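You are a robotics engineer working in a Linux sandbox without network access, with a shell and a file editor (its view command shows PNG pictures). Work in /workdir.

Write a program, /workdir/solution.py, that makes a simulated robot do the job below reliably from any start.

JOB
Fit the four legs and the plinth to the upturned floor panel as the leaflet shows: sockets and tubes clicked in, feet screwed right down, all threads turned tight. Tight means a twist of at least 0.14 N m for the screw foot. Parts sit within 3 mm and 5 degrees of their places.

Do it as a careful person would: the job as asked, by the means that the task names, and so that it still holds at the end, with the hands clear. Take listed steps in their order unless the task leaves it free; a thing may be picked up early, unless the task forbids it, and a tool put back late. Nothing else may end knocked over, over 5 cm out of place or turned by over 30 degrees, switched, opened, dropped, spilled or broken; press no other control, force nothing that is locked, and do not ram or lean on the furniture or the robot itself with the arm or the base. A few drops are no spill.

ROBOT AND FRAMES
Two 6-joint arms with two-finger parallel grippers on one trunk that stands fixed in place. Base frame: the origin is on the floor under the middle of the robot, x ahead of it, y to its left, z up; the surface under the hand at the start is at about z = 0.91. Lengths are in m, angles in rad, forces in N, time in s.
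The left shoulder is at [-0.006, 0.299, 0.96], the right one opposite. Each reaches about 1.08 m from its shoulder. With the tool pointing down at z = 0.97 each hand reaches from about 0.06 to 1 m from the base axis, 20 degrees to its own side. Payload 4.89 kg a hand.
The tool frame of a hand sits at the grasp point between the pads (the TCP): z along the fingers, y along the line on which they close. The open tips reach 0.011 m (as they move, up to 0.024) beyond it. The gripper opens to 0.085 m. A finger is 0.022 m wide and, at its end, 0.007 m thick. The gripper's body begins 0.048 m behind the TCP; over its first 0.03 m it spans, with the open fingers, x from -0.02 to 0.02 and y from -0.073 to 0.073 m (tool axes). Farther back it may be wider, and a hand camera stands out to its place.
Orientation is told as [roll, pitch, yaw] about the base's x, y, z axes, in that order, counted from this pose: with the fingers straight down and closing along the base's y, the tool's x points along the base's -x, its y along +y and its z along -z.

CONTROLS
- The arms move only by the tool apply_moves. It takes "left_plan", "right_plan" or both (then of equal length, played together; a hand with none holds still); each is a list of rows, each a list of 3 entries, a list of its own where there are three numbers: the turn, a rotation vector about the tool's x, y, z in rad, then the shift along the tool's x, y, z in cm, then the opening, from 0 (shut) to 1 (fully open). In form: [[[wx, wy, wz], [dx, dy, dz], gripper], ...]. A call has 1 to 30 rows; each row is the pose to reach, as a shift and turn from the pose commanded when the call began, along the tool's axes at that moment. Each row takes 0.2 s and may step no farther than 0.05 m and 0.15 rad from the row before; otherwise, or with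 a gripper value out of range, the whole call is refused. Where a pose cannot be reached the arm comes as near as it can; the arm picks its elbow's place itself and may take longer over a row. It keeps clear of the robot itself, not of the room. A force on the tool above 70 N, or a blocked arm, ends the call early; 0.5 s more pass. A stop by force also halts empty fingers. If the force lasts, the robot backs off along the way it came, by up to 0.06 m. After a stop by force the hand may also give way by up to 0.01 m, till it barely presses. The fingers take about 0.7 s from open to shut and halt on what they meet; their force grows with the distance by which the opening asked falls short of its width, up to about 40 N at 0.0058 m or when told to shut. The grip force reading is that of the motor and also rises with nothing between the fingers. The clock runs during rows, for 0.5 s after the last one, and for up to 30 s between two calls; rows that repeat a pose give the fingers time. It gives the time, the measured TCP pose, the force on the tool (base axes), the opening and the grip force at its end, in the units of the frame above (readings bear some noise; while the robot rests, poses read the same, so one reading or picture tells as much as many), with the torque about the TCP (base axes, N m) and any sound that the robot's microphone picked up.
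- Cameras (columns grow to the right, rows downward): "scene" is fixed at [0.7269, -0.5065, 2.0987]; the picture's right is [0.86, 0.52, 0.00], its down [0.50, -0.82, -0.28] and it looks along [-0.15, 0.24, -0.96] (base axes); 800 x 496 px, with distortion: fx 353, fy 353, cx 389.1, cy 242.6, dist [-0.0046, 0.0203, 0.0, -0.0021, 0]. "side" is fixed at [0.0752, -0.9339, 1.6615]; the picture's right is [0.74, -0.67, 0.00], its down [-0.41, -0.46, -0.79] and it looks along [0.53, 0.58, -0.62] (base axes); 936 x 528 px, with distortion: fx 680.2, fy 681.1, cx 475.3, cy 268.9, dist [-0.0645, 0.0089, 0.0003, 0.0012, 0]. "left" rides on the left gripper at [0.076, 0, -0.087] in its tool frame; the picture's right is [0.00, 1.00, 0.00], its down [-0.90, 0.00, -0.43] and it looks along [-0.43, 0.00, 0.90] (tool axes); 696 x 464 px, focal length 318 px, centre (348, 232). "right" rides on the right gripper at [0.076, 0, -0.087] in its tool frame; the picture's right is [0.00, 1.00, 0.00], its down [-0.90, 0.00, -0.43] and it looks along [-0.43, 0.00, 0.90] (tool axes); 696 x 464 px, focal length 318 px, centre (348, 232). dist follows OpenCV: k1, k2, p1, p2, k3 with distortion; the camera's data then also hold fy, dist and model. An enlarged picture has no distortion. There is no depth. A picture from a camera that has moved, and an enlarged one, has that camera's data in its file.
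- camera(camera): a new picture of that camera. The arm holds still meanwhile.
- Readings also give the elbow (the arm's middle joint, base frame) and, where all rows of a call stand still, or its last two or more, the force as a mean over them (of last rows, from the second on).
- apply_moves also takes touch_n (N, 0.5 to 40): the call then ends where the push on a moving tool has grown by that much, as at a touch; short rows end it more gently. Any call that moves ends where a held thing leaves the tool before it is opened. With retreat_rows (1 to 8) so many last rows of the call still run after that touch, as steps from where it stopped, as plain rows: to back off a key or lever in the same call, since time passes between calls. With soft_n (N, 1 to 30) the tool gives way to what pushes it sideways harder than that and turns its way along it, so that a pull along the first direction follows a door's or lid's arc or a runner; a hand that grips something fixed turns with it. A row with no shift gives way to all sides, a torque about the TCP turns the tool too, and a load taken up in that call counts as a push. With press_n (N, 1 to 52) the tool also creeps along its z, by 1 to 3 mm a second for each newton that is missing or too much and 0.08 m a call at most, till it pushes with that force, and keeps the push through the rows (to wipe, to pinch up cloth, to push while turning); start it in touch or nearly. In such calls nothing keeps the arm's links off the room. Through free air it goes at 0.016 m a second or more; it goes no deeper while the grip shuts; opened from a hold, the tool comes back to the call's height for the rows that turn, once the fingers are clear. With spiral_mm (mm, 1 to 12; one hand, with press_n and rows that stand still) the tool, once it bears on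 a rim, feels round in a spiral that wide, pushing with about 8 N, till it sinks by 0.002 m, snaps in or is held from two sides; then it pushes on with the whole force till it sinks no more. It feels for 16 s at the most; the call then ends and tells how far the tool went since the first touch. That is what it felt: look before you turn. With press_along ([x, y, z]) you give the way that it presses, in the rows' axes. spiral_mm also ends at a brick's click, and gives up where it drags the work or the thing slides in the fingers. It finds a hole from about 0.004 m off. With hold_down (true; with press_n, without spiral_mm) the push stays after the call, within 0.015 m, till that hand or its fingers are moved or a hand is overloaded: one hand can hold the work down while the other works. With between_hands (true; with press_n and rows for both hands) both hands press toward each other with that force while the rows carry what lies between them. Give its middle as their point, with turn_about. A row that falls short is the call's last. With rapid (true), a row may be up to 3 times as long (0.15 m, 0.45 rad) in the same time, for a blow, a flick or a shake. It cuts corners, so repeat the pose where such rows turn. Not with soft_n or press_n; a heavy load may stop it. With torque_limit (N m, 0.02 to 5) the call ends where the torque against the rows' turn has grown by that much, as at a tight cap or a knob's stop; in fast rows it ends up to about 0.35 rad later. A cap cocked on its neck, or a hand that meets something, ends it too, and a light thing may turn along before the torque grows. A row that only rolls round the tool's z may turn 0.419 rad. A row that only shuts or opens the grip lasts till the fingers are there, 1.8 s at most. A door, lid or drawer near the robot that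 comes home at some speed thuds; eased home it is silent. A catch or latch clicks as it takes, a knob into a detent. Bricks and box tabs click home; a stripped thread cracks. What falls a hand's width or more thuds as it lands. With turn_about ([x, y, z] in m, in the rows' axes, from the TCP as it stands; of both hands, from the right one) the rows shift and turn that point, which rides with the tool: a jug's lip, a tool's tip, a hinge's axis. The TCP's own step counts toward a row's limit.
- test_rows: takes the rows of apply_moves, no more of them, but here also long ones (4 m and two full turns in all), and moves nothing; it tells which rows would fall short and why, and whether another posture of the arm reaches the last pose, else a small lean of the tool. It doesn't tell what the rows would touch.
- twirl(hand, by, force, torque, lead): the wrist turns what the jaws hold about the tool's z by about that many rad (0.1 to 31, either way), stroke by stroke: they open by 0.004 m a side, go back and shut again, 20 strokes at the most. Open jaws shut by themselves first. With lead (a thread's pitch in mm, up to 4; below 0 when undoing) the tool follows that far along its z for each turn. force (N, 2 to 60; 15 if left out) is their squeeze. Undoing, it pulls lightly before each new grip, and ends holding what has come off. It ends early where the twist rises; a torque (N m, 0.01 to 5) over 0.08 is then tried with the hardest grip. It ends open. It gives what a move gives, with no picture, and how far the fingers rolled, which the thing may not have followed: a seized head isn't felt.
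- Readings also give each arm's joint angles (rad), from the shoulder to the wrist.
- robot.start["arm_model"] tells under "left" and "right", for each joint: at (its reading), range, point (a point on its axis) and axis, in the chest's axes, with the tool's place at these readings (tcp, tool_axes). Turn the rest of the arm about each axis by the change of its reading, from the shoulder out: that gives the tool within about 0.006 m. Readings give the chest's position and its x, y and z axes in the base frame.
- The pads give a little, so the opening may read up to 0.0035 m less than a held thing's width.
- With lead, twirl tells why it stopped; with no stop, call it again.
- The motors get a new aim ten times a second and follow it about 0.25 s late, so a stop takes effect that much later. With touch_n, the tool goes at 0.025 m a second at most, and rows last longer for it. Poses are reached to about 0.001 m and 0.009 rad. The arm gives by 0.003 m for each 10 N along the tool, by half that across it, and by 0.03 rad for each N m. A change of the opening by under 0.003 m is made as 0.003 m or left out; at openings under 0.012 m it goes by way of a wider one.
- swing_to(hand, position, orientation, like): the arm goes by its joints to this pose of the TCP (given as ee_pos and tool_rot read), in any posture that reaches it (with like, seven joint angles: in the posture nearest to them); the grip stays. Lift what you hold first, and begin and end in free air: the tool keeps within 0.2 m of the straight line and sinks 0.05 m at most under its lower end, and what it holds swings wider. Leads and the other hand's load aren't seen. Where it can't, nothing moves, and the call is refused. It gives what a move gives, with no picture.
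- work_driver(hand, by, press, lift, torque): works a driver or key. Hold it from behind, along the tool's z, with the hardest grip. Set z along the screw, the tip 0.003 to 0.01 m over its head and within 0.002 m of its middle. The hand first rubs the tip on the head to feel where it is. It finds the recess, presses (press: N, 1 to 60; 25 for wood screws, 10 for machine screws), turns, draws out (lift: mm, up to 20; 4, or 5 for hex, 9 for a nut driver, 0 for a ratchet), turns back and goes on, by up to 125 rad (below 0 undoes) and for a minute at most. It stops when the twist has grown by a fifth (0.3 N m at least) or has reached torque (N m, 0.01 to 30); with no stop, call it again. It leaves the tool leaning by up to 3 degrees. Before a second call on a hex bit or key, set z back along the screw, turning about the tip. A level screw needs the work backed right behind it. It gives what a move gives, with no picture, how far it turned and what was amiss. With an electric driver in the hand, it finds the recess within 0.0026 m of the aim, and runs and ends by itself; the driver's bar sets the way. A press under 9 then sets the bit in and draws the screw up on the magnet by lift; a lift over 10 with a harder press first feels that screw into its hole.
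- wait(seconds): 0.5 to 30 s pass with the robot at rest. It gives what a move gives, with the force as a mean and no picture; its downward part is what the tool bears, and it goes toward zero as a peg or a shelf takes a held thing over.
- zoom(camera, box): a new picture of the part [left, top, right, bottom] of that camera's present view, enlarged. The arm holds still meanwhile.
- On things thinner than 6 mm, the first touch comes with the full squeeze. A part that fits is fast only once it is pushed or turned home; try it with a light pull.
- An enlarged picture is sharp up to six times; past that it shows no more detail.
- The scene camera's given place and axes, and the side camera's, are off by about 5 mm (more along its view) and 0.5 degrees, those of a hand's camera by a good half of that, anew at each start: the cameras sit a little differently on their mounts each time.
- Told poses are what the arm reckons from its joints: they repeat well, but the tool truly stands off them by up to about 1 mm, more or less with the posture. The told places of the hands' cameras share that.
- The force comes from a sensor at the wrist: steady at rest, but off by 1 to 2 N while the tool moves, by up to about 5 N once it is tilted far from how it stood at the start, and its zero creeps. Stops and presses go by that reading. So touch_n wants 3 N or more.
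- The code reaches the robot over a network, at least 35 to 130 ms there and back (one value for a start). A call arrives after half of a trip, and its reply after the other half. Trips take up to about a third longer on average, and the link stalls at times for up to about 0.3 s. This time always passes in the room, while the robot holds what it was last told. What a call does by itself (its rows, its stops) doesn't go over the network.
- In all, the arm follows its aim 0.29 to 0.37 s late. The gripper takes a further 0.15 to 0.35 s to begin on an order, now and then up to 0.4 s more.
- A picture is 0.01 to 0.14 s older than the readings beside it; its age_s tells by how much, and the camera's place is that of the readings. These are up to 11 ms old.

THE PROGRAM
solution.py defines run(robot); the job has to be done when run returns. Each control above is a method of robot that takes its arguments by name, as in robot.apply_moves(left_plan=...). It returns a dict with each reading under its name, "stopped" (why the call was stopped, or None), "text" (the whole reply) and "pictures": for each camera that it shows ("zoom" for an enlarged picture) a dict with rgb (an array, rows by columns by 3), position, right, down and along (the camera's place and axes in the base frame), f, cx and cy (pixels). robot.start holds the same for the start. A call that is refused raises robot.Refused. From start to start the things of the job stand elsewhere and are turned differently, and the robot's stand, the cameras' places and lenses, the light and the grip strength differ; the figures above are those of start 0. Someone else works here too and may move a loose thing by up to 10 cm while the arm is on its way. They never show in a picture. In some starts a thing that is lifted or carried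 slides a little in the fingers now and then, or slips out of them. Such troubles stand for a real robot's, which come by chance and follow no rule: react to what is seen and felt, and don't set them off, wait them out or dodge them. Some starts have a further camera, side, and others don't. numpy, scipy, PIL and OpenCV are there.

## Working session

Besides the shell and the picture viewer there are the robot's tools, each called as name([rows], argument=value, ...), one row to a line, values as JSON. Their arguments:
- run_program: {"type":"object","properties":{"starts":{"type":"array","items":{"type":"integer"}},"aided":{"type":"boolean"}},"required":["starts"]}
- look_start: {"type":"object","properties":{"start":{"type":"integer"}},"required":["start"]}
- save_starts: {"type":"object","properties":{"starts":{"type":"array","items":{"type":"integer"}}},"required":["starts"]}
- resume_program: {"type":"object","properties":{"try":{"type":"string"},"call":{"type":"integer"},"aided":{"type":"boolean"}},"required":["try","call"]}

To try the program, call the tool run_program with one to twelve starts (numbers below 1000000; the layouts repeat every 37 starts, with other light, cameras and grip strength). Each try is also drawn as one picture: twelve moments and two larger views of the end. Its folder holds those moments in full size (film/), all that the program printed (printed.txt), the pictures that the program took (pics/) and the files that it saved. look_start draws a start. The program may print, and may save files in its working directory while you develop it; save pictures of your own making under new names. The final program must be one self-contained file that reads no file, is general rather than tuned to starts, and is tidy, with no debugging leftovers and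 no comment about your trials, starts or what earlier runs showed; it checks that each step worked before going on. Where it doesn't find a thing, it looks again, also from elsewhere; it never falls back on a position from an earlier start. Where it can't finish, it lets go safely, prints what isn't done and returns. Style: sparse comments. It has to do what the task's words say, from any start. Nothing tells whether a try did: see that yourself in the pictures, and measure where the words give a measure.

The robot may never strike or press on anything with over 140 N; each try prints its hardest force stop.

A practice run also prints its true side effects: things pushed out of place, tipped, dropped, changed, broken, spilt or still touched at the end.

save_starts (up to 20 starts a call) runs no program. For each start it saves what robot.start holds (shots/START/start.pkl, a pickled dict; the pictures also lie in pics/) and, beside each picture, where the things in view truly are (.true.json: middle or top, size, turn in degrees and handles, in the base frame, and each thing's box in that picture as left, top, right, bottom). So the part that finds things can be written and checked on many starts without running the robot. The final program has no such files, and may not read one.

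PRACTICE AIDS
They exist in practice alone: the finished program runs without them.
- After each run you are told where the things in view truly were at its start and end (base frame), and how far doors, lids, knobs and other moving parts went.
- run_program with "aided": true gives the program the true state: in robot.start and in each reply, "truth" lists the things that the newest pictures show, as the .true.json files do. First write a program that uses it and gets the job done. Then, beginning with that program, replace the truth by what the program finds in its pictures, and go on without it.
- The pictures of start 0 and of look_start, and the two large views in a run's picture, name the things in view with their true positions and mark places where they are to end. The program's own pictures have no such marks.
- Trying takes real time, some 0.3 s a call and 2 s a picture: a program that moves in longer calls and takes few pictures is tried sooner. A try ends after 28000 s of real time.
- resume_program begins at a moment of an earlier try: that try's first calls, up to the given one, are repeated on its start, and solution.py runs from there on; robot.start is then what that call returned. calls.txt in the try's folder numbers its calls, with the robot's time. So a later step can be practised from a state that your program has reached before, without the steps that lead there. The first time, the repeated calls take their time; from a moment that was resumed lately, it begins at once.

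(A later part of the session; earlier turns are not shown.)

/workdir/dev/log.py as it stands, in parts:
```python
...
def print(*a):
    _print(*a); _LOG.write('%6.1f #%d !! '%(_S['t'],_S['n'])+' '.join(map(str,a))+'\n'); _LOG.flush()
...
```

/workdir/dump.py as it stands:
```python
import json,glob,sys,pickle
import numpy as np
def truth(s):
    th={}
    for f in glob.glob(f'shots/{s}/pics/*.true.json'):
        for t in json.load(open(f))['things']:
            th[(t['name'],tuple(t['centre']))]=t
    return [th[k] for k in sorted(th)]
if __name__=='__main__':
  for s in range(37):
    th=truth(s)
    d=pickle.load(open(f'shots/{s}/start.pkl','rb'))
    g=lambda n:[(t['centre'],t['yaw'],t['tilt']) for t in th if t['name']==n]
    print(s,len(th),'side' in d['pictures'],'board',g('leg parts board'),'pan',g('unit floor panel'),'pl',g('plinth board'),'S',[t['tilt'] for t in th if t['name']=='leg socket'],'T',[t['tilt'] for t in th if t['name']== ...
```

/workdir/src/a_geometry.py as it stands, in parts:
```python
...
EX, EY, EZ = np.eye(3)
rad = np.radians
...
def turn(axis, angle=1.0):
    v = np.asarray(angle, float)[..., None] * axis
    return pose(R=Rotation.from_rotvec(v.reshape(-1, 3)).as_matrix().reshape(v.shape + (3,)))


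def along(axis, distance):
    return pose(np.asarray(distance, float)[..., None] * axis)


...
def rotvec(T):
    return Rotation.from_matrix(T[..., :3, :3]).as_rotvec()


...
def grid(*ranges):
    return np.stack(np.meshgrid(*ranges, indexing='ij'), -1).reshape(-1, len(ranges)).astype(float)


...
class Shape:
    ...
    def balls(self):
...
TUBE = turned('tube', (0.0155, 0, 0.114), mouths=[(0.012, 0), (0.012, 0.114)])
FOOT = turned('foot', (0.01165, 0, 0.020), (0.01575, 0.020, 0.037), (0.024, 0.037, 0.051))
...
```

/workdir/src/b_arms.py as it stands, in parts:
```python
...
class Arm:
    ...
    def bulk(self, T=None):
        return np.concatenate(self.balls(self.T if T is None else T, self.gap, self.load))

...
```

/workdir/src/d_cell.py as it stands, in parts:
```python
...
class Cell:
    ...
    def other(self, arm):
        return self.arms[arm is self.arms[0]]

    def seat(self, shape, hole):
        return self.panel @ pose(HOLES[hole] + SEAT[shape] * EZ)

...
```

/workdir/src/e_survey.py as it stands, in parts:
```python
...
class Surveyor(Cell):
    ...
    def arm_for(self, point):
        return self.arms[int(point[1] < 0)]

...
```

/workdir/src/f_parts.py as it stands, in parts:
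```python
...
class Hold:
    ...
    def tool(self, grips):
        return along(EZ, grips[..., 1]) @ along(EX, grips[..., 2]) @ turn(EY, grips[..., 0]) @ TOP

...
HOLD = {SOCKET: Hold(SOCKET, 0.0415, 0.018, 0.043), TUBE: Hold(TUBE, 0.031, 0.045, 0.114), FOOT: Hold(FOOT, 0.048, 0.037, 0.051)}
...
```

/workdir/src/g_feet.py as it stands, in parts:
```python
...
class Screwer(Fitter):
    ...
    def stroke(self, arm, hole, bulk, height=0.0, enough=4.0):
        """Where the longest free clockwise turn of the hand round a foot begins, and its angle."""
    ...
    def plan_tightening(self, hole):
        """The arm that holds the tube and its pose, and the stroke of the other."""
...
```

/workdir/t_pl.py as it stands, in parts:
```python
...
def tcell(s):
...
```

```bash
cd /workdir && cat src/f_parts.py; cat dev/log.py res.sh lg.sh ed.py t_pl.py
```

```text
# ---------------------------------------------------------------- sockets, tubes and feet

TOP = pose(R=axes(-EZ, EX))
SPINS = turn(EZ, np.arange(24) * np.pi / 12)
GIVE = np.array([0.00015, 0.00015, 0.0003])
ENTRY = {SOCKET: 0.0105, TUBE: 0.0265, FOOT: 0.0205}
RESTING_TILTS = {SOCKET: (25, 100), TUBE: (0, 90), FOOT: (0, 78)}


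class Hold:
    """A round stretch of a part by which the pads can take it.

    A grip is a row of: lean, height and offset in the part's frame, spin about its axis,
    spare opening, and sideways shift of the open hand.
    """

    def __init__(self, shape, width, low, high):
        self.shape, self.width, self.low, self.high = shape, width, low, high

    def tool(self, grips):
        return along(EZ, grips[..., 1]) @ along(EX, grips[..., 2]) @ turn(EY, grips[..., 0]) @ TOP

    def cost(self, grips):
        G, tip, length = self.tool(grips), tip_reach(self.width), self.high - self.low
        axis = place(inv(G), np.linspace(self.low, self.high, 60)[:, None] * EZ)
        held = (np.abs(axis[..., 0]) < 0.0095) & (np.abs(tip - 0.018 - axis[..., 2]) < 0.017)
        contact = held.mean(1) * length
        x, z = ((axis[..., i] * held).sum(1) / held.sum(1).clip(1) for i in (0, 2))
        balls = hand_balls(self.width + 0.004)
        room = (self.shape.distance(place(G, balls[:, :3])) - balls[:, 3]).min(1)
        cost = 60 * (0.022 - contact).clip(0) + 80 * np.abs(x) + 90 * (z - tip + 0.013).clip(0) + 400 * (z - tip + 0.004).clip(0)
        return np.where((contact > min(0.009, 0.8 * length)) & (np.abs(x) < 0.005) & (room > 0.0015), cost, np.inf)

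    @cached_property
    def grips(self):
        heights = np.arange(self.low - 0.024, self.high + 0.024, 0.008 if self.shape is TUBE else 0.003)
        grips = grid(rad(np.arange(-180, 180, 15)), heights, span(0.02, 0.004), [0], [0.016], [0])
        return grips[self.cost(grips) < np.inf]


HOLD = {SOCKET: Hold(SOCKET, 0.0415, 0.018, 0.043), TUBE: Hold(TUBE, 0.031, 0.045, 0.114), FOOT: Hold(FOOT, 0.048, 0.037, 0.051)}
SPARE_HOLD = {SOCKET: Hold(SOCKET, 0.056, 0.012, 0.017), TUBE: Hold(TUBE, 0.031, 0.012, 0.114), FOOT: Hold(FOOT, 0.034, 0.02, 0.037)}


def strain(arm, T):
    """How near the joints come to their ends."""
    q = arm.solve(T)[0]
    return (1 - np.minimum(q - JOINT_LOW, JOINT_HIGH - q) / 0.4).clip(0).sum(-1)


class Fitter(Surveyor):
    """Picks up parts and sets them in."""

    def room(self, arm, T, gap, skip=(), load=()):
        other = self.other(arm)
        return arm.clearance(T, gap, self.bodies(skip), other.bulk(None if other.load else other.rest), load)

    def placing(self, arm, held, width, targets, margin=0.0):
        """The best of the target poses for a held part, and its cost."""
        T = targets @ inv(held.T)
        room = self.room(arm, T, width + 0.016)
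        good = room > margin
        for way, load in ((T[good] @ along(EZ, -0.05), ()), (along(EZ, 0.06) @ T[good], [held])):
            room[good] = np.minimum(room[good], self.room(arm, way, width + 0.016, load=load))
        wrist = np.abs(arm.solve(T)[0][:, 4:] - [np.pi / 2, 0]).sum(1)
        cost = strain(arm, T) + 60 * (0.015 - room).clip(0) + 0.15 * wrist + 0.4 * np.arccos(-T[:, 2, 2].clip(-1, 1))
        cost[(room <= margin) | (T[:, 2, 2] > 0.3 - 60 * margin)] = np.inf
        return targets[cost.argmin()], cost.min()

    def picking(self, arm, part, hold, grips, crowding=True):
        """The tool poses for these grips, and their cost."""
        T = part.T @ turn(EZ, grips[:, 3]) @ hold.tool(grips) @ along(EY, grips[:, 5])
        play = grips[:, 4] / 2 - np.abs(grips[:, 5])
        cost = (0.6 * np.arccos(-T[:, 2, 2].clip(-1, 1)) + 1.5 * np.abs(T[:, 2, 1]) + strain(arm, T)
                + 80 * (0.009 - play).clip(0) + 600 * (0.003 - play).clip(0) + 60 * np.abs(grips[:, 5]))
        cost[(T[:, 2, 2] > -0.3) | ~arm.solve(T)[1] | ~arm.solve(along(EZ, 0.05) @ T)[1]] = np.inf
        for failed in self.tried:
            cost += 1.5 * np.exp(-norm(T[:, :3, 3] - failed[:3, 3], axis=1) / 0.03 - norm(T[:, :3, :3] - failed[:3, :3], axis=(1, 2)))
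        for spare in np.unique(grips[:, 4]) if crowding else ():
            i = np.flatnonzero((grips[:, 4] == spare) & (cost < np.inf))
            room = np.min([self.room(arm, T[i] @ along(EZ, -back), hold.width + gap, [part]) - 0.03 * back
                           for back, gap in ((0, 0), (0, spare), (0.015, spare), (0.05, spare))], 0)
            cost[i] += 200 * (0.006 - room).clip(0) + 1500 * (0.001 - room).clip(0)
        return T, cost

    def plan_pick(self, arm, part, hole):
        """The best grip by which the part can be taken and then set in or laid down, and its cost."""
        hold, targets = self.hold_and_targets(part.shape, hole)
        usable = hold.grips[(targets @ hold.tool(hold.grips)[:, None])[..., 2, 2].min(1) < 0.1]
        grips = (usable[:, None] + np.arange(24)[:, None] * np.pi / 12 * np.eye(6)[3]).reshape(-1, 6)
        firmness = np.repeat(hold.cost(usable), 24)
        bound = firmness + self.picking(arm, part, hold, grips, crowding=False)[1]
        cost, order = np.full(len(grips), np.inf), np.argsort(bound)[:np.isfinite(bound).sum()]
        for batch in np.array_split(order, 1 + len(order) // 300):
            if len(batch) and bound[batch[0]] < cost.min() + 1.5:
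                cost[batch] = firmness[batch] + self.picking(arm, part, hold, grips[batch])[1]

        def placing_cost(grip):
            return self.placing(arm, Body(part.shape, inv(hold.tool(grip))), hold.width, targets, 0.003)[1]

        starts = {}
        for i in np.argsort(cost)[:min(80, np.isfinite(cost).sum())]:
            kind = round(grips[i, 0], 1), round(grips[i, 1] / 0.024)
            if kind not in starts:
                later = placing_cost(grips[i])
                starts[kind] = cost[i] + later, later, grips[i]
        best, random = (None, np.inf), np.random.default_rng(0)
        for total, later, grip in sorted(starts.values(), key=lambda start: start[0])[:3]:
            best = min(best, (grip, total), key=lambda plan: plan[1])
            for scale in (1, 0.6, 0.3) if 1.2 < total < best[1] + 4 else ():
                tries = grip + scale * random.normal(size=(70, 6)) * [0.04, 0.002, 0.0015, 0.08, 0.006, 0.0015]
                tries[:, 4] = (tries[:, 4] / 0.004).round().clip(1, 5) * 0.004
                tries[0] = grip
                costs = hold.cost(tries) + self.picking(arm, part, hold, tries)[1] + later
                grip = tries[costs.argmin()]
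                best = min(best, (grip, costs.min() - later + placing_cost(grip)), key=lambda plan: plan[1])
        return best

    def seats(self, shape, hole):
        return self.seat(shape, hole) @ SPINS

    def resting_places(self, shape, tilts):
        """Poses of the part lying or standing on the middle of the panel."""
        g = grid([-0.03], [0, 0.05, -0.05], np.arange(12) * np.pi / 6, rad(np.r_[tilts, np.negative(tilts)]))
        T = turn(EZ, g[:, 2]) @ turn(EY, g[:, 3]) @ pose(-shape.middle)
        T = self.panel @ pose(np.c_[g[:, :2], -place(T, shape.corners)[..., 2].min(1)]) @ T
        balls = place(T, shape.balls[:, :3])
        return T[np.min([b.distance(balls).min(1) for b in self.loose + self.legs() + [SHELF]], 0) > 0.022]

    def hold_and_targets(self, shape, hole):
        if hole is None:
            return SPARE_HOLD[shape], self.resting_places(shape, RESTING_TILTS[shape][1:])
        return HOLD[shape], self.seats(shape, hole)

    def choose(self, shape):
        """The next part, its arm and its hole; no hole where it has to be laid down first."""
        parts = [b for b in self.loose if b.shape is shape]
        holes = [h for h in range(len(HOLES)) if h not in self.fitted[shape]]
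        options = []
        for extra, own, rank in ((0, True, 0), (0.5, True, 1), (1, False, 0), (1.5, False, 1), (2, True, None), (3, False, None)):
            for part in parts:
                arm = self.arm_for(part.middle) if own else self.other(self.arm_for(part.middle))
                ranked = sorted(holes, key=lambda h: -self.seat(shape, h)[:2, 3] @ [0.5, arm.side])
                if rank is None or rank < len(holes):
                    hole = None if rank is None else ranked[rank]
                    options.append((self.plan_pick(arm, part, hole)[1] + extra, part, arm, hole))
                    if options[-1][0] < 2.5:
                        break
            if min(option[0] for option in options) < 4.5 + extra:
                break
        cost, part, arm, hole = min(options, key=lambda option: option[0])
        if cost > 16:
            raise self.doubt(part, 'cannot be gripped')
        return part, arm, hole

    def pick(self, arm, part, hole):
        shape = part.shape
        self.clear_away(self.other(arm))
        self.inspect(arm, part)
        grip, cost = self.plan_pick(arm, part, hole)
        if cost > 14:
            raise Mishap(f'a {shape.name} cannot be gripped as it lies')
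        hold = self.hold_and_targets(shape, hole)[0]
        T = self.picking(arm, part, hold, grip[None], crowding=False)[0][0]
        log('plan', cost, np.degrees(np.arccos(-T[2, 2])), np.degrees(grip[0]), 1e3 * grip[[1, 2, 4, 5]])
        arm.opening = hold.width + grip[4]
        self.travel(arm, T @ along(EZ, -0.05))
        picture = self.picture(arm)
        seen, agreement = fit_part([picture], part, self.scenery(part), (0.004, 0.003, 0.002))
        shift = norm(np.cross(seen.middle - part.middle, unit(part.middle - picture.eye)))
        log('before', agreement, 1e3 * shift)
        self.tried.append(T)
        if agreement < 0.4 or shift > 0.004:
            raise self.doubt(part, 'is not where it was')
        stopped = self.move(arm, T, 0.01, touch_n=6)
        if stopped and norm((T - arm.T)[:3, 3]) > 0.004:
            log('short', 1e3 * (T - arm.T)[:3, 3])
            raise self.doubt(part, 'could not be reached')
        if stopped:
            self.move(arm, along(EZ, 0.002) @ arm.T)
        self.grip(0, arm)
        log('gripped', 1e3 * arm.gap, stopped=stopped)
        if abs(arm.gap - hold.width) > 0.004:
            raise self.doubt(part, 'was not gripped')
        self.loose.remove(part)
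        self.tried.pop()
        arm.load, arm.width = [Body(shape, inv(hold.tool(grip)))], hold.width
        self.move(arm, along(EZ, 0.05) @ arm.T, 0.02)
        self.check_load(arm)

    def check_load(self, arm):
        if arm.load and abs(arm.gap - arm.width) > 0.004:
            name, arm.load = arm.load[0].shape.name, []
            self.disturbed.append(arm.T[:3, 3])
            raise Mishap(f'a {name} slipped from the fingers')

    def measure_load(self, arm, pictures):
        """Finds how the part sits between the pads, where it can only slide and swivel."""
        held = arm.load[0]
        others, spread = self.scenery(held, PANEL, TRAY), (0.005, 0.002, 0.005, 0.005, 0.15, 0.005)
        fits = [fit(pictures, [held.shape], arm.T @ turn(EY, swivel) @ held.T, spread, others, (0.008, 0.005, 0.003, 0.002, 0.0015), arm.T)
                for swivel in (0, 0.15, -0.15, 0.4, -0.4)]
        T, agreement = max(fits, key=lambda f: f[1])
        change = inv(arm.T) @ T @ inv(held.T)
        log('in hand', agreement, 1e3 * change[:3, 3], np.degrees(rotvec(change)), body=Body(held.shape, T))
        if agreement > 0.35:
            held.T = inv(arm.T) @ T
        return agreement > 0.35

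    def line_up(self, arm, hole):
        """Brings the held part over its hole, watched by the other hand; gives the pose in which it is seated."""
        held = arm.load[0]
        entry, hover = ENTRY[held.shape], 0.036 if held.shape is SOCKET else 0.02
        for _ in range(3):
            seat, cost = self.placing(arm, held, arm.width, self.seats(held.shape, hole))
            if cost == np.inf:
                raise Mishap(f'the {held.shape.name} cannot be set in as it is held')
            spin, before, T = inv(self.seat(held.shape, hole)) @ seat, held.T, seat @ inv(held.T)
            self.travel(arm, along(EZ, entry + hover) @ T)
            self.check_load(arm)
            points = seat[:3, 3] + (entry + np.array([0, hover + 0.005, hover + 0.03]))[:, None, None] * EZ + 0.015 * heading(np.arange(4) * np.pi / 2)
            hiding = self.legs([(shape, hole) for shape in PARTS]) + self.plinth_bodies()[:1]
            pictures = self.watch(self.other(arm), points.reshape(-1, 3), T[:3, 1], hiding)
            measured = self.measure_load(arm, pictures)
            height = self.follow_leg(pictures, hole)
            self.check_load(arm)
            if height is None:
                self.refind_panel()
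            elif measured and norm(rotvec(inv(before) @ held.T)) < 0.2:
                seat = along(EZ, height) @ self.seat(held.shape, hole) @ spin
                self.move(arm, along(EZ, entry + 0.008) @ seat @ inv(held.T), 0.015)
                return seat
        raise Mishap(f'the {held.shape.name} cannot be lined up with its hole')

    def insert(self, arm, hole):
        """Lowers the held part into its hole until it stands there; gives the force reading in free air."""
        held = arm.load[0]
        entry, bottom = ENTRY[held.shape], THREAD * (held.shape is FOOT)
        for _ in range(3):
            seat, free = self.line_up(arm, hole), arm.force
            for force in (4, 10, None):
                if force:
                    self.move(arm, along(EZ, bottom - 0.004) @ seat @ inv(held.T), 0.002, touch_n=force)
                else:
                    self.play({arm: [arm.T] * 3}, press_n=10, spiral_mm=4, press_along=(-arm.T[2, :3]).tolist())
                self.check_load(arm)
                offset = (arm.T @ held.T - seat)[:3, 3]
                log('lowered', str(force), 1e3 * offset, arm.force - free)
                if offset[2] < (bottom + 0.004 if force == 4 else entry - 0.005):
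                    self.panel = pose(offset * [1, 1, 0]) @ self.panel
                    return free
            self.move(arm, along(EZ, 0.02) @ arm.T)
        raise Mishap(f'the {held.shape.name} does not go into its hole')

    def bear(self, arm, force, free, extra=0.0):
        """Moves by the arm's give so that it presses down with that force; free is the reading in free air."""
        R = arm.T[:3, :3]
        change = -(force - (arm.force - free)[2]) * EZ
        self.move(arm, pose(R @ (GIVE * (R.T @ change)) - extra * EZ) @ arm.T, 0.003)

    def click(self, arm, free, forces):
        """Presses down harder and harder until a snap is heard, and lets up."""
        self.sounds = ''
        for force in forces:
            self.bear(arm, force, free, 0.001)
            log('press', force, arm.force - free, 1e3 * arm.T[2, 3], sounds=self.sounds)
            if 'snap' in self.sounds:
                break
        self.bear(arm, 1, free)
        return 'snap' in self.sounds

    def let_go(self, arm):
        arm.load = []
        self.grip(arm.gap + 0.016, arm)
        self.move(arm, arm.T @ along(EZ, -0.05), 0.025)

    def press_home(self, shape, hole):
        """Presses a part that stands in its hole down by its rim, with the fingertips."""
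        gap = HOLD[shape].width - 0.010
        arm = self.check_leg(hole)[0]
        tilts = rad(np.array([0, 10, -10, 20, -20]))
        T = self.seats(shape, hole) @ along(EZ, shape.height) @ (turn(EY, tilts) @ TOP @ along(EZ, -tip_reach(gap)))[:, None]
        hover = along(EZ, 0.012) @ T
        cost = np.where(np.minimum(self.room(arm, hover, gap), self.room(arm, T, gap, [(shape, hole)])) > 0.003,
                        strain(arm, hover) + 3 * np.abs(tilts)[:, None] + 0.1 * np.abs(arm.solve(T)[0][..., 5]), np.inf)
        if cost.min() == np.inf:
            return False
        best = np.unravel_index(cost.argmin(), cost.shape)
        arm.opening = gap
        self.travel(arm, hover[best])
        free = arm.force
        self.move(arm, along(EZ, -0.004) @ T[best], 0.003, touch_n=5)
        clicked = self.click(arm, free, (45, 60, 60))
        low = (arm.T - T[best])[2, 3] < 0.0015 + 0.011 * abs(np.sin(tilts[best[0]]))
        log('pressed home', 1e3 * (arm.T - T[best])[2, 3])
        self.move(arm, along(EZ, 0.04) @ arm.T)
        return clicked or low

    def lay_down(self, arm):
        held = arm.load[0]
        self.clear_away(self.other(arm))
        places = self.resting_places(held.shape, RESTING_TILTS[held.shape])
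        for height in (0, 0.008, 0.02):
            target, cost = self.placing(arm, held, arm.width, along(EZ, height) @ places)
            if cost < np.inf:
                break
        else:
            raise Mishap(f'there is no place to lay the {held.shape.name} down')
        self.travel(arm, along(EZ, 0.03) @ target @ inv(held.T))
        self.check_load(arm)
        self.move(arm, along(EZ, -0.004 - height) @ target @ inv(held.T), 0.003, touch_n=3)
        self.let_go(arm)
        self.disturbed.append(target[:3, 3])

    def fit_next(self, shape):
        """Takes a part of that shape to a free hole."""
        self.update_stock(shape)
        part, arm, hole = self.choose(shape)
        self.pick(arm, part, hole)
        if hole is None:
            return self.lay_down(arm)
        free = self.insert(arm, hole)
        if shape is not FOOT and self.click(arm, free, (32, 48, 50)):
            self.secured.add((shape, hole))
        self.fitted[shape].add(hole)
        self.let_go(arm)

import pickle as _pk, time as _tm, traceback as _tb
_S=dict(truth=[],t=0,n=0,pic=0,job=None,pics=[])
_LOG=open('log.txt','w')
_print=print
def print(*a):
    _print(*a); _LOG.write('%6.1f #%d !! '%(_S['t'],_S['n'])+' '.join(map(str,a))+'\n'); _LOG.flush()
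def log(tag,*vals,body=None,plinth=None,**kw):
    out=[tag]+[(str(np.round(v,2 if np.abs(v).max()<3 else 1).tolist()) if not isinstance(v,str) else v) for v in vals]+[f'{k}={v}' for k,v in kw.items() if v]
    if body is not None:
        c=[t for t in _S['truth'] if body.shape.name in t['name']]
        if c:
            t=min(c,key=lambda t:norm(t['centre']-body.middle))
            out.append('ERR %s tilt %.1f/%s'%((1e3*(body.middle-t['centre'])).round(1).tolist(),np.degrees(np.arccos(body.T[2,2].clip(-1,1))),t['tilt']))
    if plinth is not None:
        c=[t for t in _S['truth'] if t['name']=='plinth board']
        if c: out.append('ERR %s yaw %.1f/%s tilt %s'%((1e3*(place(plinth,np.array([[.0285,0,.0725]]))[0]-c[0]['centre'])).round(1).tolist(),np.degrees(np.arctan2(plinth[1,0],plinth[0,0]))-90,c[0]['yaw'],c[0]['tilt']))
    j=_S['job']
    if tag in('target','panel') and j:
        c=[t for t in _S['truth'] if t['name']=='unit floor panel']
        if c: out.append('PERR %s'%(1e3*(j.panel[:2,3]-c[0]['centre'][:2])).round(1).tolist())
    _LOG.write('%6.1f #%d p%d '%(_S['t'],_S['n'],_S['pic'])+' '.join(out)+'\n'); _LOG.flush()
class _Rb:
    def __init__(s,r): s.r=r; s.start=r.start; s.Refused=r.Refused
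    def __getattr__(s,k):
        f=getattr(s.r,k)
        def g(**a):
            j=_S['job']
            if j: _pk.dump(_state(j),_S['sf']); _S['sf'].flush()
            r=f(**a); _S['n']+=1; _S['t']=r.get('t',_S['t'])
            if r.get('truth'): t=r['truth']; _S['truth']=t['things'] if isinstance(t,dict) else t
            if k=='camera':
                _S['pic']+=1; d=dict(r['pictures'][a['camera']]); d['rgb']=cv2.imencode('.png',d['rgb'])[1] if _KEEP else None
                _pk.dump(dict(n=_S['n'],pic=_S['pic'],cam=a['camera'],data=d,truth=_S['truth'],state=_state(j)),_S['pf']); _S['pf'].flush()
            if r.get('stopped') and k=='apply_moves' and not any(o in a for o in('touch_n','torque_limit','press_n')): log('STOP',r['stopped'])
            for x in r['text'].splitlines():
                if x.startswith(('heard','row')) or 'short' in x: log('TEXT',x[:200])
            return r
        return g
_KEEP=True
_SH={s.name:s for s in PARTS+(TRAY,LEAFLET,STAND,SHELF.shape,UNSEEN.shape)}
def _bodies(bs): return [(b.shape.name,b.T,b.score) for b in bs if b.shape.name in _SH]
def _state(j):
    return dict(n=_S['n'],panel=j.panel,plinth=j.plinth,plinth_fitted=j.plinth_fitted,furniture=_bodies(j.furniture.values()),loose=_bodies(j.loose),
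        fitted={s.name:set(h) for s,h in j.fitted.items()},secured={(s.name,h) for s,h in j.secured},
        arms=[dict(name=a.name,lens=a.lens,opening=a.opening,width=a.width,gap=a.gap,T=a.T,load=_bodies(a.load)) for a in j.arms])
def _mk(l):
    out=[]
    for n,T,sc in l: b=Body(_SH[n],T); b.score=sc; out.append(b)
    return out
def _restore(j,d):
    j.panel,j.plinth,j.plinth_fitted=d['panel'],d['plinth'],d['plinth_fitted']; j.furniture={b.shape:b for b in [SHELF]+_mk(d['furniture'][1:])}; j.loose=_mk(d['loose'])
    j.fitted={_SH[n]:h for n,h in d['fitted'].items()}; j.secured={(_SH[n],h) for n,h in d['secured']}
    for a,e in zip(j.arms,d['arms']): a.lens,a.opening,a.width,a.load=e['lens'],e['opening'],e['width'],_mk(e['load'])
_init=Job.__init__
def _init2(j,robot):
    _init(j,robot); _S['job']=j
    if 'RESUME' in globals():
        f=open('/workdir/runs/%s/states.pkl'%RESUME[0],'rb')
        while True:
            d=_pk.load(f)
            if d['n']>=RESUME[1]: break
        _restore(j,d); _S['n']=RESUME[1]; j.take_stock=lambda:None; j.fixed_cameras=['scene']
Job.__init__=_init2
_run=run
def run(robot):
    _S['sf']=open('states.pkl','wb'); _S['pf']=open('pics.pkl','wb')
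    try: _run(_Rb(robot))
    except Mishap as m: print('GAVE UP',m)
    except Exception: print(_tb.format_exc()[-500:])
    print('end t=%.0f calls %d pics %d cpu %.0f'%(_S['t'],_S['n'],_S['pic'],_tm.process_time()))
#!/bin/bash
# res.sh run call [extra hook files]
echo "RESUME=('$1',$2)" > /tmp/res.py; shift; shift
cat src/*.py /tmp/res.py dev/log.py "$@" > solution.py
#!/bin/bash
# condensed log: only things of note
for r in "$@"; do echo "== $r"; python3 - "$r" <<'P'
import sys,re,glob
for l in open(glob.glob('/workdir/runs/'+sys.argv[1]+'/log.txt')[0]):
    w=l.split(); l=l.rstrip()
    if len(w)<4: print(l[:160]); continue
    tag=w[3]
    num=lambda i: float(w[i])
    try:
        if tag in('nip','panel','gripped','plan','stroke','held','listed','top','lifted','turned','tighten'): continue
        if tag=='press' and (w[4]!='50' or 'snap' in l): continue
        if tag=='TEXT' and 'snap' in l: continue
        if tag=='inspect' and num(5)>.65 and 'ERR' in l and max(abs(x) for x in eval(re.search(r'ERR (\[.*?\])',l).group(1)))<3.5: continue
        if tag=='inspect' and num(5)>.65 and 'ERR' not in l: continue
        if tag=='before' and num(4)>.55 and num(5)<3: continue
        if tag=='in' and num(5)>.55 and abs(eval(re.findall(r'\[.*?\]',l)[1])[1])<5: continue
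        if tag=='target' and num(4)>.5: continue
        if tag=='lowered' and w[4]=='4': continue
        if tag=='twist' and (num(4)<.15 or .22<num(4)<.5): continue
        if tag in('hangs','standing') and num(4)>.5: continue
        if tag=='slid' and num(4)<3: continue
    except Exception: pass
    print(l[:190])
P
done
def sub(p,*pairs):
    p='/workdir/src/'+p; s=open(p).read()
    for a,b in pairs:
        if isinstance(a,tuple):
            i=s.index(a[0]); j=s.index(a[1],i) if a[1] else len(s); s=s[:i]+b+s[j:]
        else:
            assert a in s,a; s=s.replace(a,b)
    open(p,'w').write(s)
from rv import *
from dump import truth
def tcell(s):
    T={t['name']:t for t in truth(s)}; j=Job(Rb); pa,pl=T['unit floor panel'],T['plinth board']
    y=(pa['yaw']+180)%180-90
    j.panel=pose([*pa['centre'][:2],PANEL_Z])@turn(EZ,rad(y if s!=29 else -90))
    j.plinth=pose([*pl['centre'][:2],pl['centre'][2]-.0725])@turn(EZ,rad(pl['yaw']+90))@along(EX,-.0285)
    if abs(rad(pl['yaw']+90))<1.5 and s in (3,6,7,8,10,25,28): j.plinth=j.plinth@along(EX,.0285)@turn(EZ,np.pi)@along(EX,-.0285)
    j.furniture[TRAY]=Body(TRAY,pose([*pa['centre'][:2],TRAY_Z])); j.furniture[STAND]=Body(STAND,j.plinth)
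    j.furniture[LEAFLET]=Body(LEAFLET,pose([pa['centre'][0]+.35,pa['centre'][1]-.5,TABLE_Z])@turn(EZ,-.2)@turn(EY,.42))
    j.loose=[Body(FOOT,pose(t['centre'])@pose(-FOOT.middle)) for n,t in T.items() if 'foot' in n]
    j.fitted[SOCKET]={0,1,2,3}; j.fitted[TUBE]={0,1,2,3}
    return j,pa,pl
if __name__=='__main__':
  import time
  for s in range(37):
    j,pa,pl=tcell(s); t=time.time(); g,c=j.plan_rings(j.plinth)
    f=lambda G:(round(np.degrees(np.arccos(-G[2,2]))),round(np.degrees(np.arctan2(G[1,2],G[0,2]))))
    print(s,pa['yaw'],pl['yaw'],j.plinth[:2,3].round(2),round(c,2),g and [f(G) for G in g.values()],round(time.time()-t,1))
```

```bash
cd /workdir; cat rv.py; cat > t_tight.py <<'E'
from t_pl import *
import sys,time
for s in map(int,sys.argv[1:]):
    j,pa,pl=tcell(s); j.plinth_fitted=True; j.fitted[FOOT]={0,1,2,3}; j.loose=[]; out=[]; t=time.time()
    for h in range(4):
        try:
            holder,T,start,angle=j.plan_tightening(h); r='%s%.1f'%(holder.name[0],angle)
        except Mishap: r='NONE'
        arm=j.arm_for(j.seat(FOOT,h)[:3,3]); o=j.other(arm)
        r+='/%.1f'%j.stroke(arm,h,o.bulk(o.rest))[1]
        out.append(r)
    print(s,np.round(j.panel[:2,3],2),round(np.degrees(rotvec(j.panel)[2])),out,round(time.time()-t),flush=True)
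E
(timeout 570 python3 t_tight.py $(seq 0 2 36) > /tmp/a.txt &  timeout 570 python3 t_tight.py $(seq 1 2 36) > /tmp/b.txt; wait); sort -n /tmp/a.txt /tmp/b.txt
```

```text
# view logged pictures with the model drawn in:  rv.py run pic pic ...   (state at the next call is drawn)
from off import *
import sys
def stream(f):
    f=open(f,'rb'); out=[]
    while True:
        try: out.append(pickle.load(f))
        except EOFError: return out
ALL={s.name:s for s in PARTS+(TRAY,LEAFLET,STAND,SHELF.shape,UNSEEN.shape)}
def log(*a,**k): pass
class Rb:
    start={'pictures':{}}
for n,y in (('left',.56),('right',-.56)):
    Rb.start.update({n+'_tool_rot':[0,0,0],n+'_ee_pos':[.36,y,1.26],n+'_finger_gap':.085,n+'_wrist_force':[0,0,0],n+'_wrist_torque':[0,0,0]})
def mk(l):
    out=[]
    for n,T,sc in l: b=Body(ALL[n],T); b.score=sc; out.append(b)
    return out
def job_of(d):
    j=Job(Rb); j.panel,j.plinth,j.plinth_fitted=d['panel'],d['plinth'],d['plinth_fitted']; j.furniture={b.shape:b for b in [SHELF]+mk(d['furniture'][1:])}; j.loose=mk(d['loose'])
    j.fitted={ALL[n]:h for n,h in d['fitted'].items()}; j.secured={(ALL[n],h) for n,h in d['secured']}
    for a,e in zip(j.arms,d['arms']): a.lens,a.opening,a.width,a.load,a.T,a.gap=e['lens'],e['opening'],e['width'],mk(e['load']),e['T'],e['gap']
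    return j
class Run:
    def __init__(s,name):
        s.dir=glob.glob('/workdir/runs/'+name+'*')[0] if not glob.glob('/workdir/runs/'+name) else '/workdir/runs/'+name
        s.pics={p['pic']:p for p in stream(s.dir+'/pics.pkl')}; s.states={d['n']:d for d in stream(s.dir+'/states.pkl')}
    def pic(s,k,j=None):
        e=s.pics[k]; j0=job_of(e['state']); d=dict(e['data']); d['rgb']=cv2.imdecode(d['rgb'],1)
        a=[a for a in j0.arms if a.name==e['cam']]
        p=Picture(d,a[0],j0.other(a[0])) if a else Picture(d)
        return p
    def before(s,k): return job_of(s.pics[k]['state'])
    def after(s,k): return job_of(s.states.get(s.pics[k]['n'],s.pics[k]['state']))
if __name__=='__main__':
    r=Run(sys.argv[1]); ims=[]
    for k in map(int,sys.argv[2:]):
        p=r.pic(k); j=r.after(k)
        im=draw(p,[b for b in j.scenery() if b.shape.name not in('unseen','leaflet')]+([Body(BORES,j.panel)] if j.panel is not None else []),gamma=.6,scale=1.15)
        m=cv2.resize(p.fingers,im.shape[1::-1],interpolation=0); im[(m>0)&(cv2.erode(m,np.ones((3,3)))==0)]=(0,0,255)
        cv2.putText(im,str(k),(5,25),0,.9,(0,255,255),2); ims.append(im)
    mont(ims,2 if len(ims)<7 else 3,size=(800,533) if len(ims)<7 else (600,400))
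0 [ 0.57 -0.05] 0 ['l0.8/5.7', 'r0.6/5.7', 'r1.8/5.7', 'l1.8/5.7'] 6
1 [0.64 0.  ] 0 ['l0.6/5.5', 'r0.6/5.7', 'r5.7/5.7', 'l1.8/5.7'] 5
2 [ 0.74 -0.05] 0 ['NONE/5.7', 'NONE/5.7', 'l1.8/5.7', 'l1.8/5.7'] 4
3 [ 0.64 -0.02] 0 ['l0.6/5.7', 'NONE/5.5', 'r1.8/5.7', 'l1.8/5.7'] 5
4 [ 0.58 -0.05] -1 ['l0.8/5.7', 'NONE/5.5', 'r1.8/5.5', 'l1.8/5.7'] 6
5 [ 0.64 -0.15] 0 ['l0.8/5.7', 'NONE/5.7', 'l1.8/5.5', 'l1.9/5.7'] 4
6 [0.64 0.  ] 0 ['l0.6/5.5', 'r0.6/5.7', 'r5.7/5.7', 'l1.8/5.7'] 5
7 [ 0.59 -0.1 ] 0 ['l0.8/5.5', 'NONE/5.7', 'l1.9/5.5', 'l5.7/5.7'] 5
8 [0.64 0.  ] 0 ['l0.6/5.5', 'r0.6/5.7', 'r5.7/5.7', 'l1.8/5.7'] 4
9 [ 0.64 -0.1 ] 0 ['l0.8/5.5', 'NONE/5.7', 'l1.8/5.7', 'l5.7/5.7'] 4
10 [0.69 0.  ] 0 ['NONE/5.7', 'NONE/5.5', 'l1.8/5.7', 'l1.8/5.7'] 4
11 [ 0.79 -0.05] 0 ['NONE/2.5', 'NONE/5.7', 'l1.8/5.7', 'l1.8/5.7'] 2
12 [ 0.59 -0.1 ] 0 ['l0.8/5.5', 'NONE/5.7', 'l1.9/5.5', 'l5.7/5.7'] 4
13 [ 0.69 -0.04] 0 ['NONE/5.7', 'NONE/5.7', 'l1.8/5.7', 'l1.8/5.5'] 4
14 [ 0.64 -0.05] 0 ['l0.8/5.7', 'NONE/5.7', 'l1.8/5.5', 'l5.5/5.5'] 4
15 [ 0.73 -0.06] 1 ['NONE/5.7', 'NONE/5.7', 'l1.8/5.5', 'l1.8/5.7'] 3
16 [ 0.64 -0.1 ] 0 ['l0.8/5.5', 'NONE/5.7', 'l1.8/5.7', 'l5.7/5.7'] 4
17 [ 0.73 -0.07] 0 ['NONE/5.7', 'NONE/5.7', 'l1.8/5.7', 'l1.8/5.7'] 4
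18 [ 0.58 -0.04] 0 ['l0.8/5.7', 'r0.8/5.5', 'r1.8/5.7', 'l1.8/5.7'] 6
19 [ 0.64 -0.1 ] 0 ['l0.8/5.5', 'NONE/5.7', 'l1.8/5.7', 'l5.7/5.7'] 5
20 [ 0.73 -0.15] 0 ['l0.6/2.9', 'NONE/5.7', 'l1.8/5.7', 'l1.8/5.7'] 3
21 [ 0.69 -0.04] 1 ['NONE/5.7', 'NONE/5.7', 'l1.8/5.5', 'l1.8/5.5'] 4
22 [ 0.64 -0.05] 0 ['l0.8/5.7', 'NONE/5.7', 'l1.8/5.5', 'l5.5/5.5'] 4
23 [ 0.74 -0.15] 0 ['NONE/3.0', 'NONE/5.7', 'l1.8/5.7', 'l1.8/5.7'] 3
24 [0.64 0.05] 0 ['NONE/5.7', 'r0.8/5.7', 'l5.7/5.7', 'l1.8/5.7'] 4
25 [ 0.68 -0.01] 0 ['NONE/5.5', 'NONE/5.5', 'l1.8/5.7', 'l1.8/5.7'] 4
26 [ 0.79 -0.05] 0 ['NONE/2.9', 'NONE/5.7', 'l1.8/5.7', 'l1.8/5.7'] 2
27 [ 0.58 -0.05] -1 ['l0.8/5.7', 'r0.6/5.5', 'r1.8/5.5', 'l1.8/5.7'] 5
28 [ 0.79 -0.15] 0 ['NONE/2.2', 'NONE/5.7', 'l1.8/5.7', 'l1.8/5.7'] 3
29 [0.63 0.01] -90 ['NONE/5.7', 'l1.2/5.7', 'l1.6/5.7', 'r1.8/5.5'] 5
30 [ 0.68 -0.11] -1 ['l0.8/5.7', 'NONE/5.7', 'l1.8/5.7', 'l1.8/5.7'] 4
31 [0.64 0.04] -1 ['NONE/5.7', 'r0.8/5.7', 'l5.7/5.7', 'l1.8/5.7'] 5
32 [ 0.58 -0.05] -1 ['l0.8/5.7', 'r0.6/5.5', 'r1.8/5.5', 'l1.8/5.7'] 6
33 [ 0.68 -0.06] 0 ['l0.6/5.7', 'NONE/5.7', 'l1.8/5.5', 'l1.8/5.7'] 4
34 [ 0.74 -0.05] 0 ['NONE/5.7', 'NONE/5.7', 'l1.8/5.7', 'l1.8/5.7'] 3
35 [ 0.69 -0.1 ] 0 ['l0.8/5.7', 'NONE/5.7', 'l1.8/5.7', 'l1.8/5.7'] 4
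36 [ 0.64 -0.05] -1 ['l0.8/5.7', 'NONE/5.7', 'l1.8/5.5', 'l1.8/5.7'] 4
```

```bash
cd /workdir && grep -h "held turn\|tighten\|twist" runs/01[6-9]*/log.txt runs/020*/log.txt | head -30 | cut -c1-120; cat > t_tight2.py <<'E'
from t_pl import *
import sys,time
for s,h in ((2,0),(2,1),(28,1),(11,0),(4,1)):
    j,pa,pl=tcell(s); j.plinth_fitted=True; j.fitted[FOOT]={0,1,2,3}; j.loose=[]
    hold=HOLD[TUBE]
    grips = grid(rad([-90, -80,-70, -60,-50, 50,60,70, 80, 90]), [0.042,0.087, 0.095,.102], [0], np.arange(48) * np.pi / 24, [0], [0])
    for back0 in (.004,.012):
      T = j.seat(TUBE, h) @ turn(EZ, grips[:, 3]) @ hold.tool(grips) @ along(EZ, -back0)
      for holder in j.arms:
        room = np.min([j.room(holder, T @ along(EZ, -back), hold.width + 0.012, [(TUBE, h)]) for back in (0, 0.025, 0.05)], 0)
        ok=np.flatnonzero(room>.002); res=[]
        for i in ok[::max(1,len(ok)//25)]:
            bulk = np.concatenate(holder.balls(T[i], hold.width + 0.012))
            st,an=j.stroke(j.other(holder),h,bulk,enough=1.5)
            res.append((round(an,1),round(np.degrees(grips[i,0])),round(np.degrees(np.arctan2(T[i,1,2],T[i,0,2]))),grips[i,1],round(1e3*room[i])))
        print(s,h,back0,holder.name,len(ok),[tuple(map(float,r)) for r in sorted(res)[::-1][:4]])
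E
python3 t_tight2.py
```

```text
 632.8 #333 p91 tighten 2.85 12.0 60.0 holder=right
 654.4 #340 p91 twist -0.06 [-0.06, -0.29, -0.2] [-0.4, 0.3, -0.1] [0.57, 0.08, 2.43] stopped=stopped in row 3 (left han
 659.9 #344 p91 twist -0.26 [0.06, -0.21, -0.04] [-0.6, 0.7, 0.7] [0.47, -0.03, 1.14] stopped=stopped in row 3 (left han
 665.6 #348 p91 twist -0.23 [0.0, -0.13, 0.01] [-0.7, 0.2, 0.3] [0.51, 0.08, 1.87] stopped=stopped in row 3 (left hand):
 671.4 #352 p91 twist -0.19 [-0.08, -0.28, -0.12] [0.8, 0.7, 0.4] [0.41, -0.03, 1.14] stopped=stopped in row 3 (left han
 676.9 #356 p91 twist 0.0 [0.03, -0.22, -0.33] [0.2, -0.2, 0.3] [0.41, 0.08, 1.14] stopped=stopped in row 4 (left hand):
 682.4 #360 p91 twist 0.0 [-0.05, -0.24, -0.27] [0.7, 0.2, 0.1] [0.27, 0.08, 0.47] stopped=stopped in row 3 (left hand):
 687.6 #364 p91 twist 0.01 [-0.09, -0.24, -0.25] [-0.6, -0.8, 0.3] [0.3, 0.08, 0.35] stopped=stopped in row 3 (left hand
 693.1 #368 p91 twist 0.02 [-0.05, -0.21, -0.27] [-0.1, 0.7, 0.8] [0.27, 0.08, 0.19] stopped=stopped in row 3 (left hand
 724.3 #384 p93 tighten 2.85 12.0 60.0 holder=right
 749.5 #391 p93 twist -0.01 [-0.06, -0.23, -0.24] [0.1, 0.6, 0.1] [1.9, 0.0, 8.3] stopped=stopped in row 10 (left hand):
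 754.9 #395 p93 twist 0.01 [-0.06, -0.25, -0.32] [-1.0, -0.7, -0.1] [0.3, 0.08, 0.33] stopped=stopped in row 3 (left han
 760.2 #399 p93 twist 0.03 [0.03, -0.18, -0.26] [1.0, -0.2, 0.9] [-0.01, 0.03, 0.22] stopped=stopped in row 3 (left hand
 765.4 #403 p93 twist 0.0 [0.01, -0.14, -0.21] [0.3, -0.1, 0.4] [0.03, -0.03, 0.16] stopped=stopped in row 3 (left hand)
 771.0 #407 p93 twist 0.01 [0.03, -0.16, -0.24] [0.7, 0.2, 0.8] [0.13, -0.09, 0.61] stopped=stopped in row 3 (left hand)
 776.3 #411 p93 twist 0.0 [0.0, -0.23, -0.31] [0.3, 0.5, 0.1] [0.11, -0.09, 0.5] stopped=stopped in row 3 (left hand): t
 781.8 #415 p93 twist 0.01 [-0.03, -0.21, -0.27] [-0.2, 0.1, 0.3] [0.21, -0.09, 0.44] stopped=stopped in row 3 (left han
 787.3 #419 p93 twist 0.0 [-0.01, -0.19, -0.27] [-0.1, -0.2, 0.2] [0.13, 0.03, 0.33] stopped=stopped in row 3 (left hand
 818.7 #435 p95 tighten 2.85 12.0 60.0 holder=right
 843.3 #442 p95 twist 0.0 [-0.04, -0.18, -0.18] [0.2, -0.5, 1.5] [2.6, 0.0, 10.4] stopped=stopped in row 12 (left hand):
 848.8 #446 p95 twist 0.02 [-0.02, -0.21, -0.24] [0.2, -0.6, -0.2] [0.18, -0.09, 0.3] stopped=stopped in row 3 (left han
 854.2 #450 p95 twist 0.03 [-0.07, -0.27, -0.25] [-0.1, -0.3, 0.0] [0.06, -0.03, 0.3] stopped=stopped in row 3 (left han
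 859.7 #454 p95 twist 0.01 [-0.06, -0.27, -0.28] [-0.5, -0.3, 0.6] [0.15, -0.09, 0.19] stopped=stopped in row 3 (left ha
 865.2 #458 p95 twist -0.01 [-0.04, -0.19, -0.24] [0.6, -0.5, 1.0] [0.3, -0.09, 0.58] stopped=stopped in row 3 (left han
 870.8 #462 p95 twist 0.02 [-0.06, -0.22, -0.24] [0.3, 0.8, 0.3] [0.26, -0.09, 0.41] stopped=stopped in row 3 (left hand
 876.2 #466 p95 twist 0.02 [-0.02, -0.26, -0.32] [0.0, 0.3, -0.1] [0.32, -0.09, 0.41] stopped=stopped in row 3 (left han
 881.7 #470 p95 twist -0.02 [0.06, -0.17, -0.22] [1.2, -0.3, 0.5] [0.06, -0.03, 0.3] stopped=stopped in row 3 (left hand
 912.8 #486 p97 tighten 3.0 12.0 60.0 holder=right
 936.3 #493 p97 twist -0.13 [0.03, -0.2, -0.16] [0.0, 0.0, 1.1] [1.4, 0.2, 6.2] stopped=stopped in row 7 (left hand): th
 942.0 #497 p97 twist -0.25 [-0.05, -0.28, -0.02] [0.7, 0.1, -0.1] [0.48, -0.03, 1.97] stopped=stopped in row 4 (left ha
2 0 0.004 left 139 [(0.4, -70.0, -83.0, 0.042, 2.0), (0.0, 70.0, -45.0, 0.102, 6.0), (0.0, 70.0, -60.0, 0.095, 8.0), (0.0, 70.0, -83.0, 0.102, 2.0)]
2 0 0.004 right 34 [(0.0, 60.0, -45.0, 0.102, 6.0), (0.0, 60.0, -45.0, 0.095, 6.0), (0.0, 50.0, 82.0, 0.102, 2.0), (0.0, 50.0, 75.0, 0.102, 3.0)]
2 0 0.012 left 176 [(1.6, 60.0, -38.0, 0.042, 2.0), (0.6, 70.0, -60.0, 0.087, 3.0), (0.6, -70.0, -83.0, 0.042, 3.0), (0.4, -60.0, -83.0, 0.042, 2.0)]
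2 0 0.012 right 40 [(0.0, 60.0, -45.0, 0.102, 6.0), (0.0, 60.0, -45.0, 0.095, 8.0), (0.0, 50.0, 82.0, 0.102, 4.0), (0.0, 50.0, 82.0, 0.095, 2.0)]
2 1 0.004 left 12 [(0.0, 50.0, 22.0, 0.095, 3.0), (0.0, 50.0, -82.0, 0.102, 2.0), (0.0, -50.0, 22.0, 0.102, 3.0), (0.0, -50.0, 22.0, 0.095, 3.0)]
2 1 0.004 right 153 [(0.0, 70.0, 68.0, 0.102, 6.0), (0.0, 70.0, 45.0, 0.095, 8.0), (0.0, 70.0, -75.0, 0.102, 6.0), (0.0, 60.0, 75.0, 0.102, 6.0)]
2 1 0.012 left 16 [(0.0, 50.0, 22.0, 0.095, 3.0), (0.0, 50.0, -82.0, 0.102, 4.0), (0.0, 50.0, -82.0, 0.095, 2.0), (0.0, -50.0, 22.0, 0.102, 4.0)]
2 1 0.012 right 196 [(0.4, 70.0, 68.0, 0.087, 3.0), (0.0, 70.0, 52.0, 0.095, 9.0), (0.0, 70.0, 38.0, 0.102, 6.0), (0.0, 60.0, 75.0, 0.102, 6.0)]
28 1 0.004 left 0 []
28 1 0.004 right 152 [(0.0, 80.0, 82.0, 0.095, 5.0), (0.0, 70.0, 60.0, 0.095, 8.0), (0.0, 70.0, 45.0, 0.102, 6.0), (0.0, 60.0, 82.0, 0.102, 3.0)]
28 1 0.012 left 0 []
28 1 0.012 right 200 [(0.0, 70.0, 75.0, 0.102, 6.0), (0.0, 70.0, 75.0, 0.095, 9.0), (0.0, 70.0, 75.0, 0.087, 3.0), (0.0, 60.0, 68.0, 0.102, 6.0)]
11 0 0.004 left 125 [(0.0, 70.0, -38.0, 0.087, 3.0), (0.0, 70.0, -52.0, 0.095, 8.0), (0.0, 70.0, -68.0, 0.102, 6.0), (0.0, 60.0, -45.0, 0.102, 6.0)]
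11 0 0.004 right 26 [(0.0, 50.0, 82.0, 0.102, 2.0), (0.0, 50.0, 75.0, 0.102, 3.0), (0.0, 50.0, 75.0, 0.095, 3.0), (0.0, 50.0, 68.0, 0.102, 3.0)]
11 0 0.012 left 156 [(1.2, 60.0, -38.0, 0.042, 2.0), (0.4, -70.0, -83.0, 0.042, 3.0), (0.0, 70.0, -60.0, 0.087, 3.0), (0.0, 70.0, -68.0, 0.095, 9.0)]
11 0 0.012 right 34 [(0.0, 50.0, 82.0, 0.102, 4.0), (0.0, 50.0, 82.0, 0.095, 2.0), (0.0, 50.0, 75.0, 0.102, 4.0), (0.0, 50.0, 75.0, 0.095, 7.0)]
4 1 0.004 left 37 [(0.0, 70.0, 44.0, 0.102, 6.0), (0.0, 70.0, 44.0, 0.095, 8.0), (0.0, 60.0, 44.0, 0.102, 6.0), (0.0, 60.0, 44.0, 0.095, 6.0)]
4 1 0.004 right 157 [(0.4, 70.0, 67.0, 0.095, 8.0), (0.4, -70.0, 59.0, 0.042, 3.0), (0.0, 70.0, 82.0, 0.102, 2.0), (0.0, 70.0, 37.0, 0.102, 6.0)]
4 1 0.012 left 44 [(0.4, 70.0, 44.0, 0.095, 9.0), (0.4, -70.0, 44.0, 0.095, 9.0), (0.0, 70.0, 44.0, 0.102, 6.0), (0.0, 70.0, 44.0, 0.087, 3.0)]
4 1 0.012 right 206 [(1.2, 70.0, 82.0, 0.087, 3.0), (0.6, 70.0, 67.0, 0.095, 9.0), (0.4, -70.0, 51.0, 0.095, 9.0), (0.4, -70.0, 44.0, 0.087, 3.0)]
```

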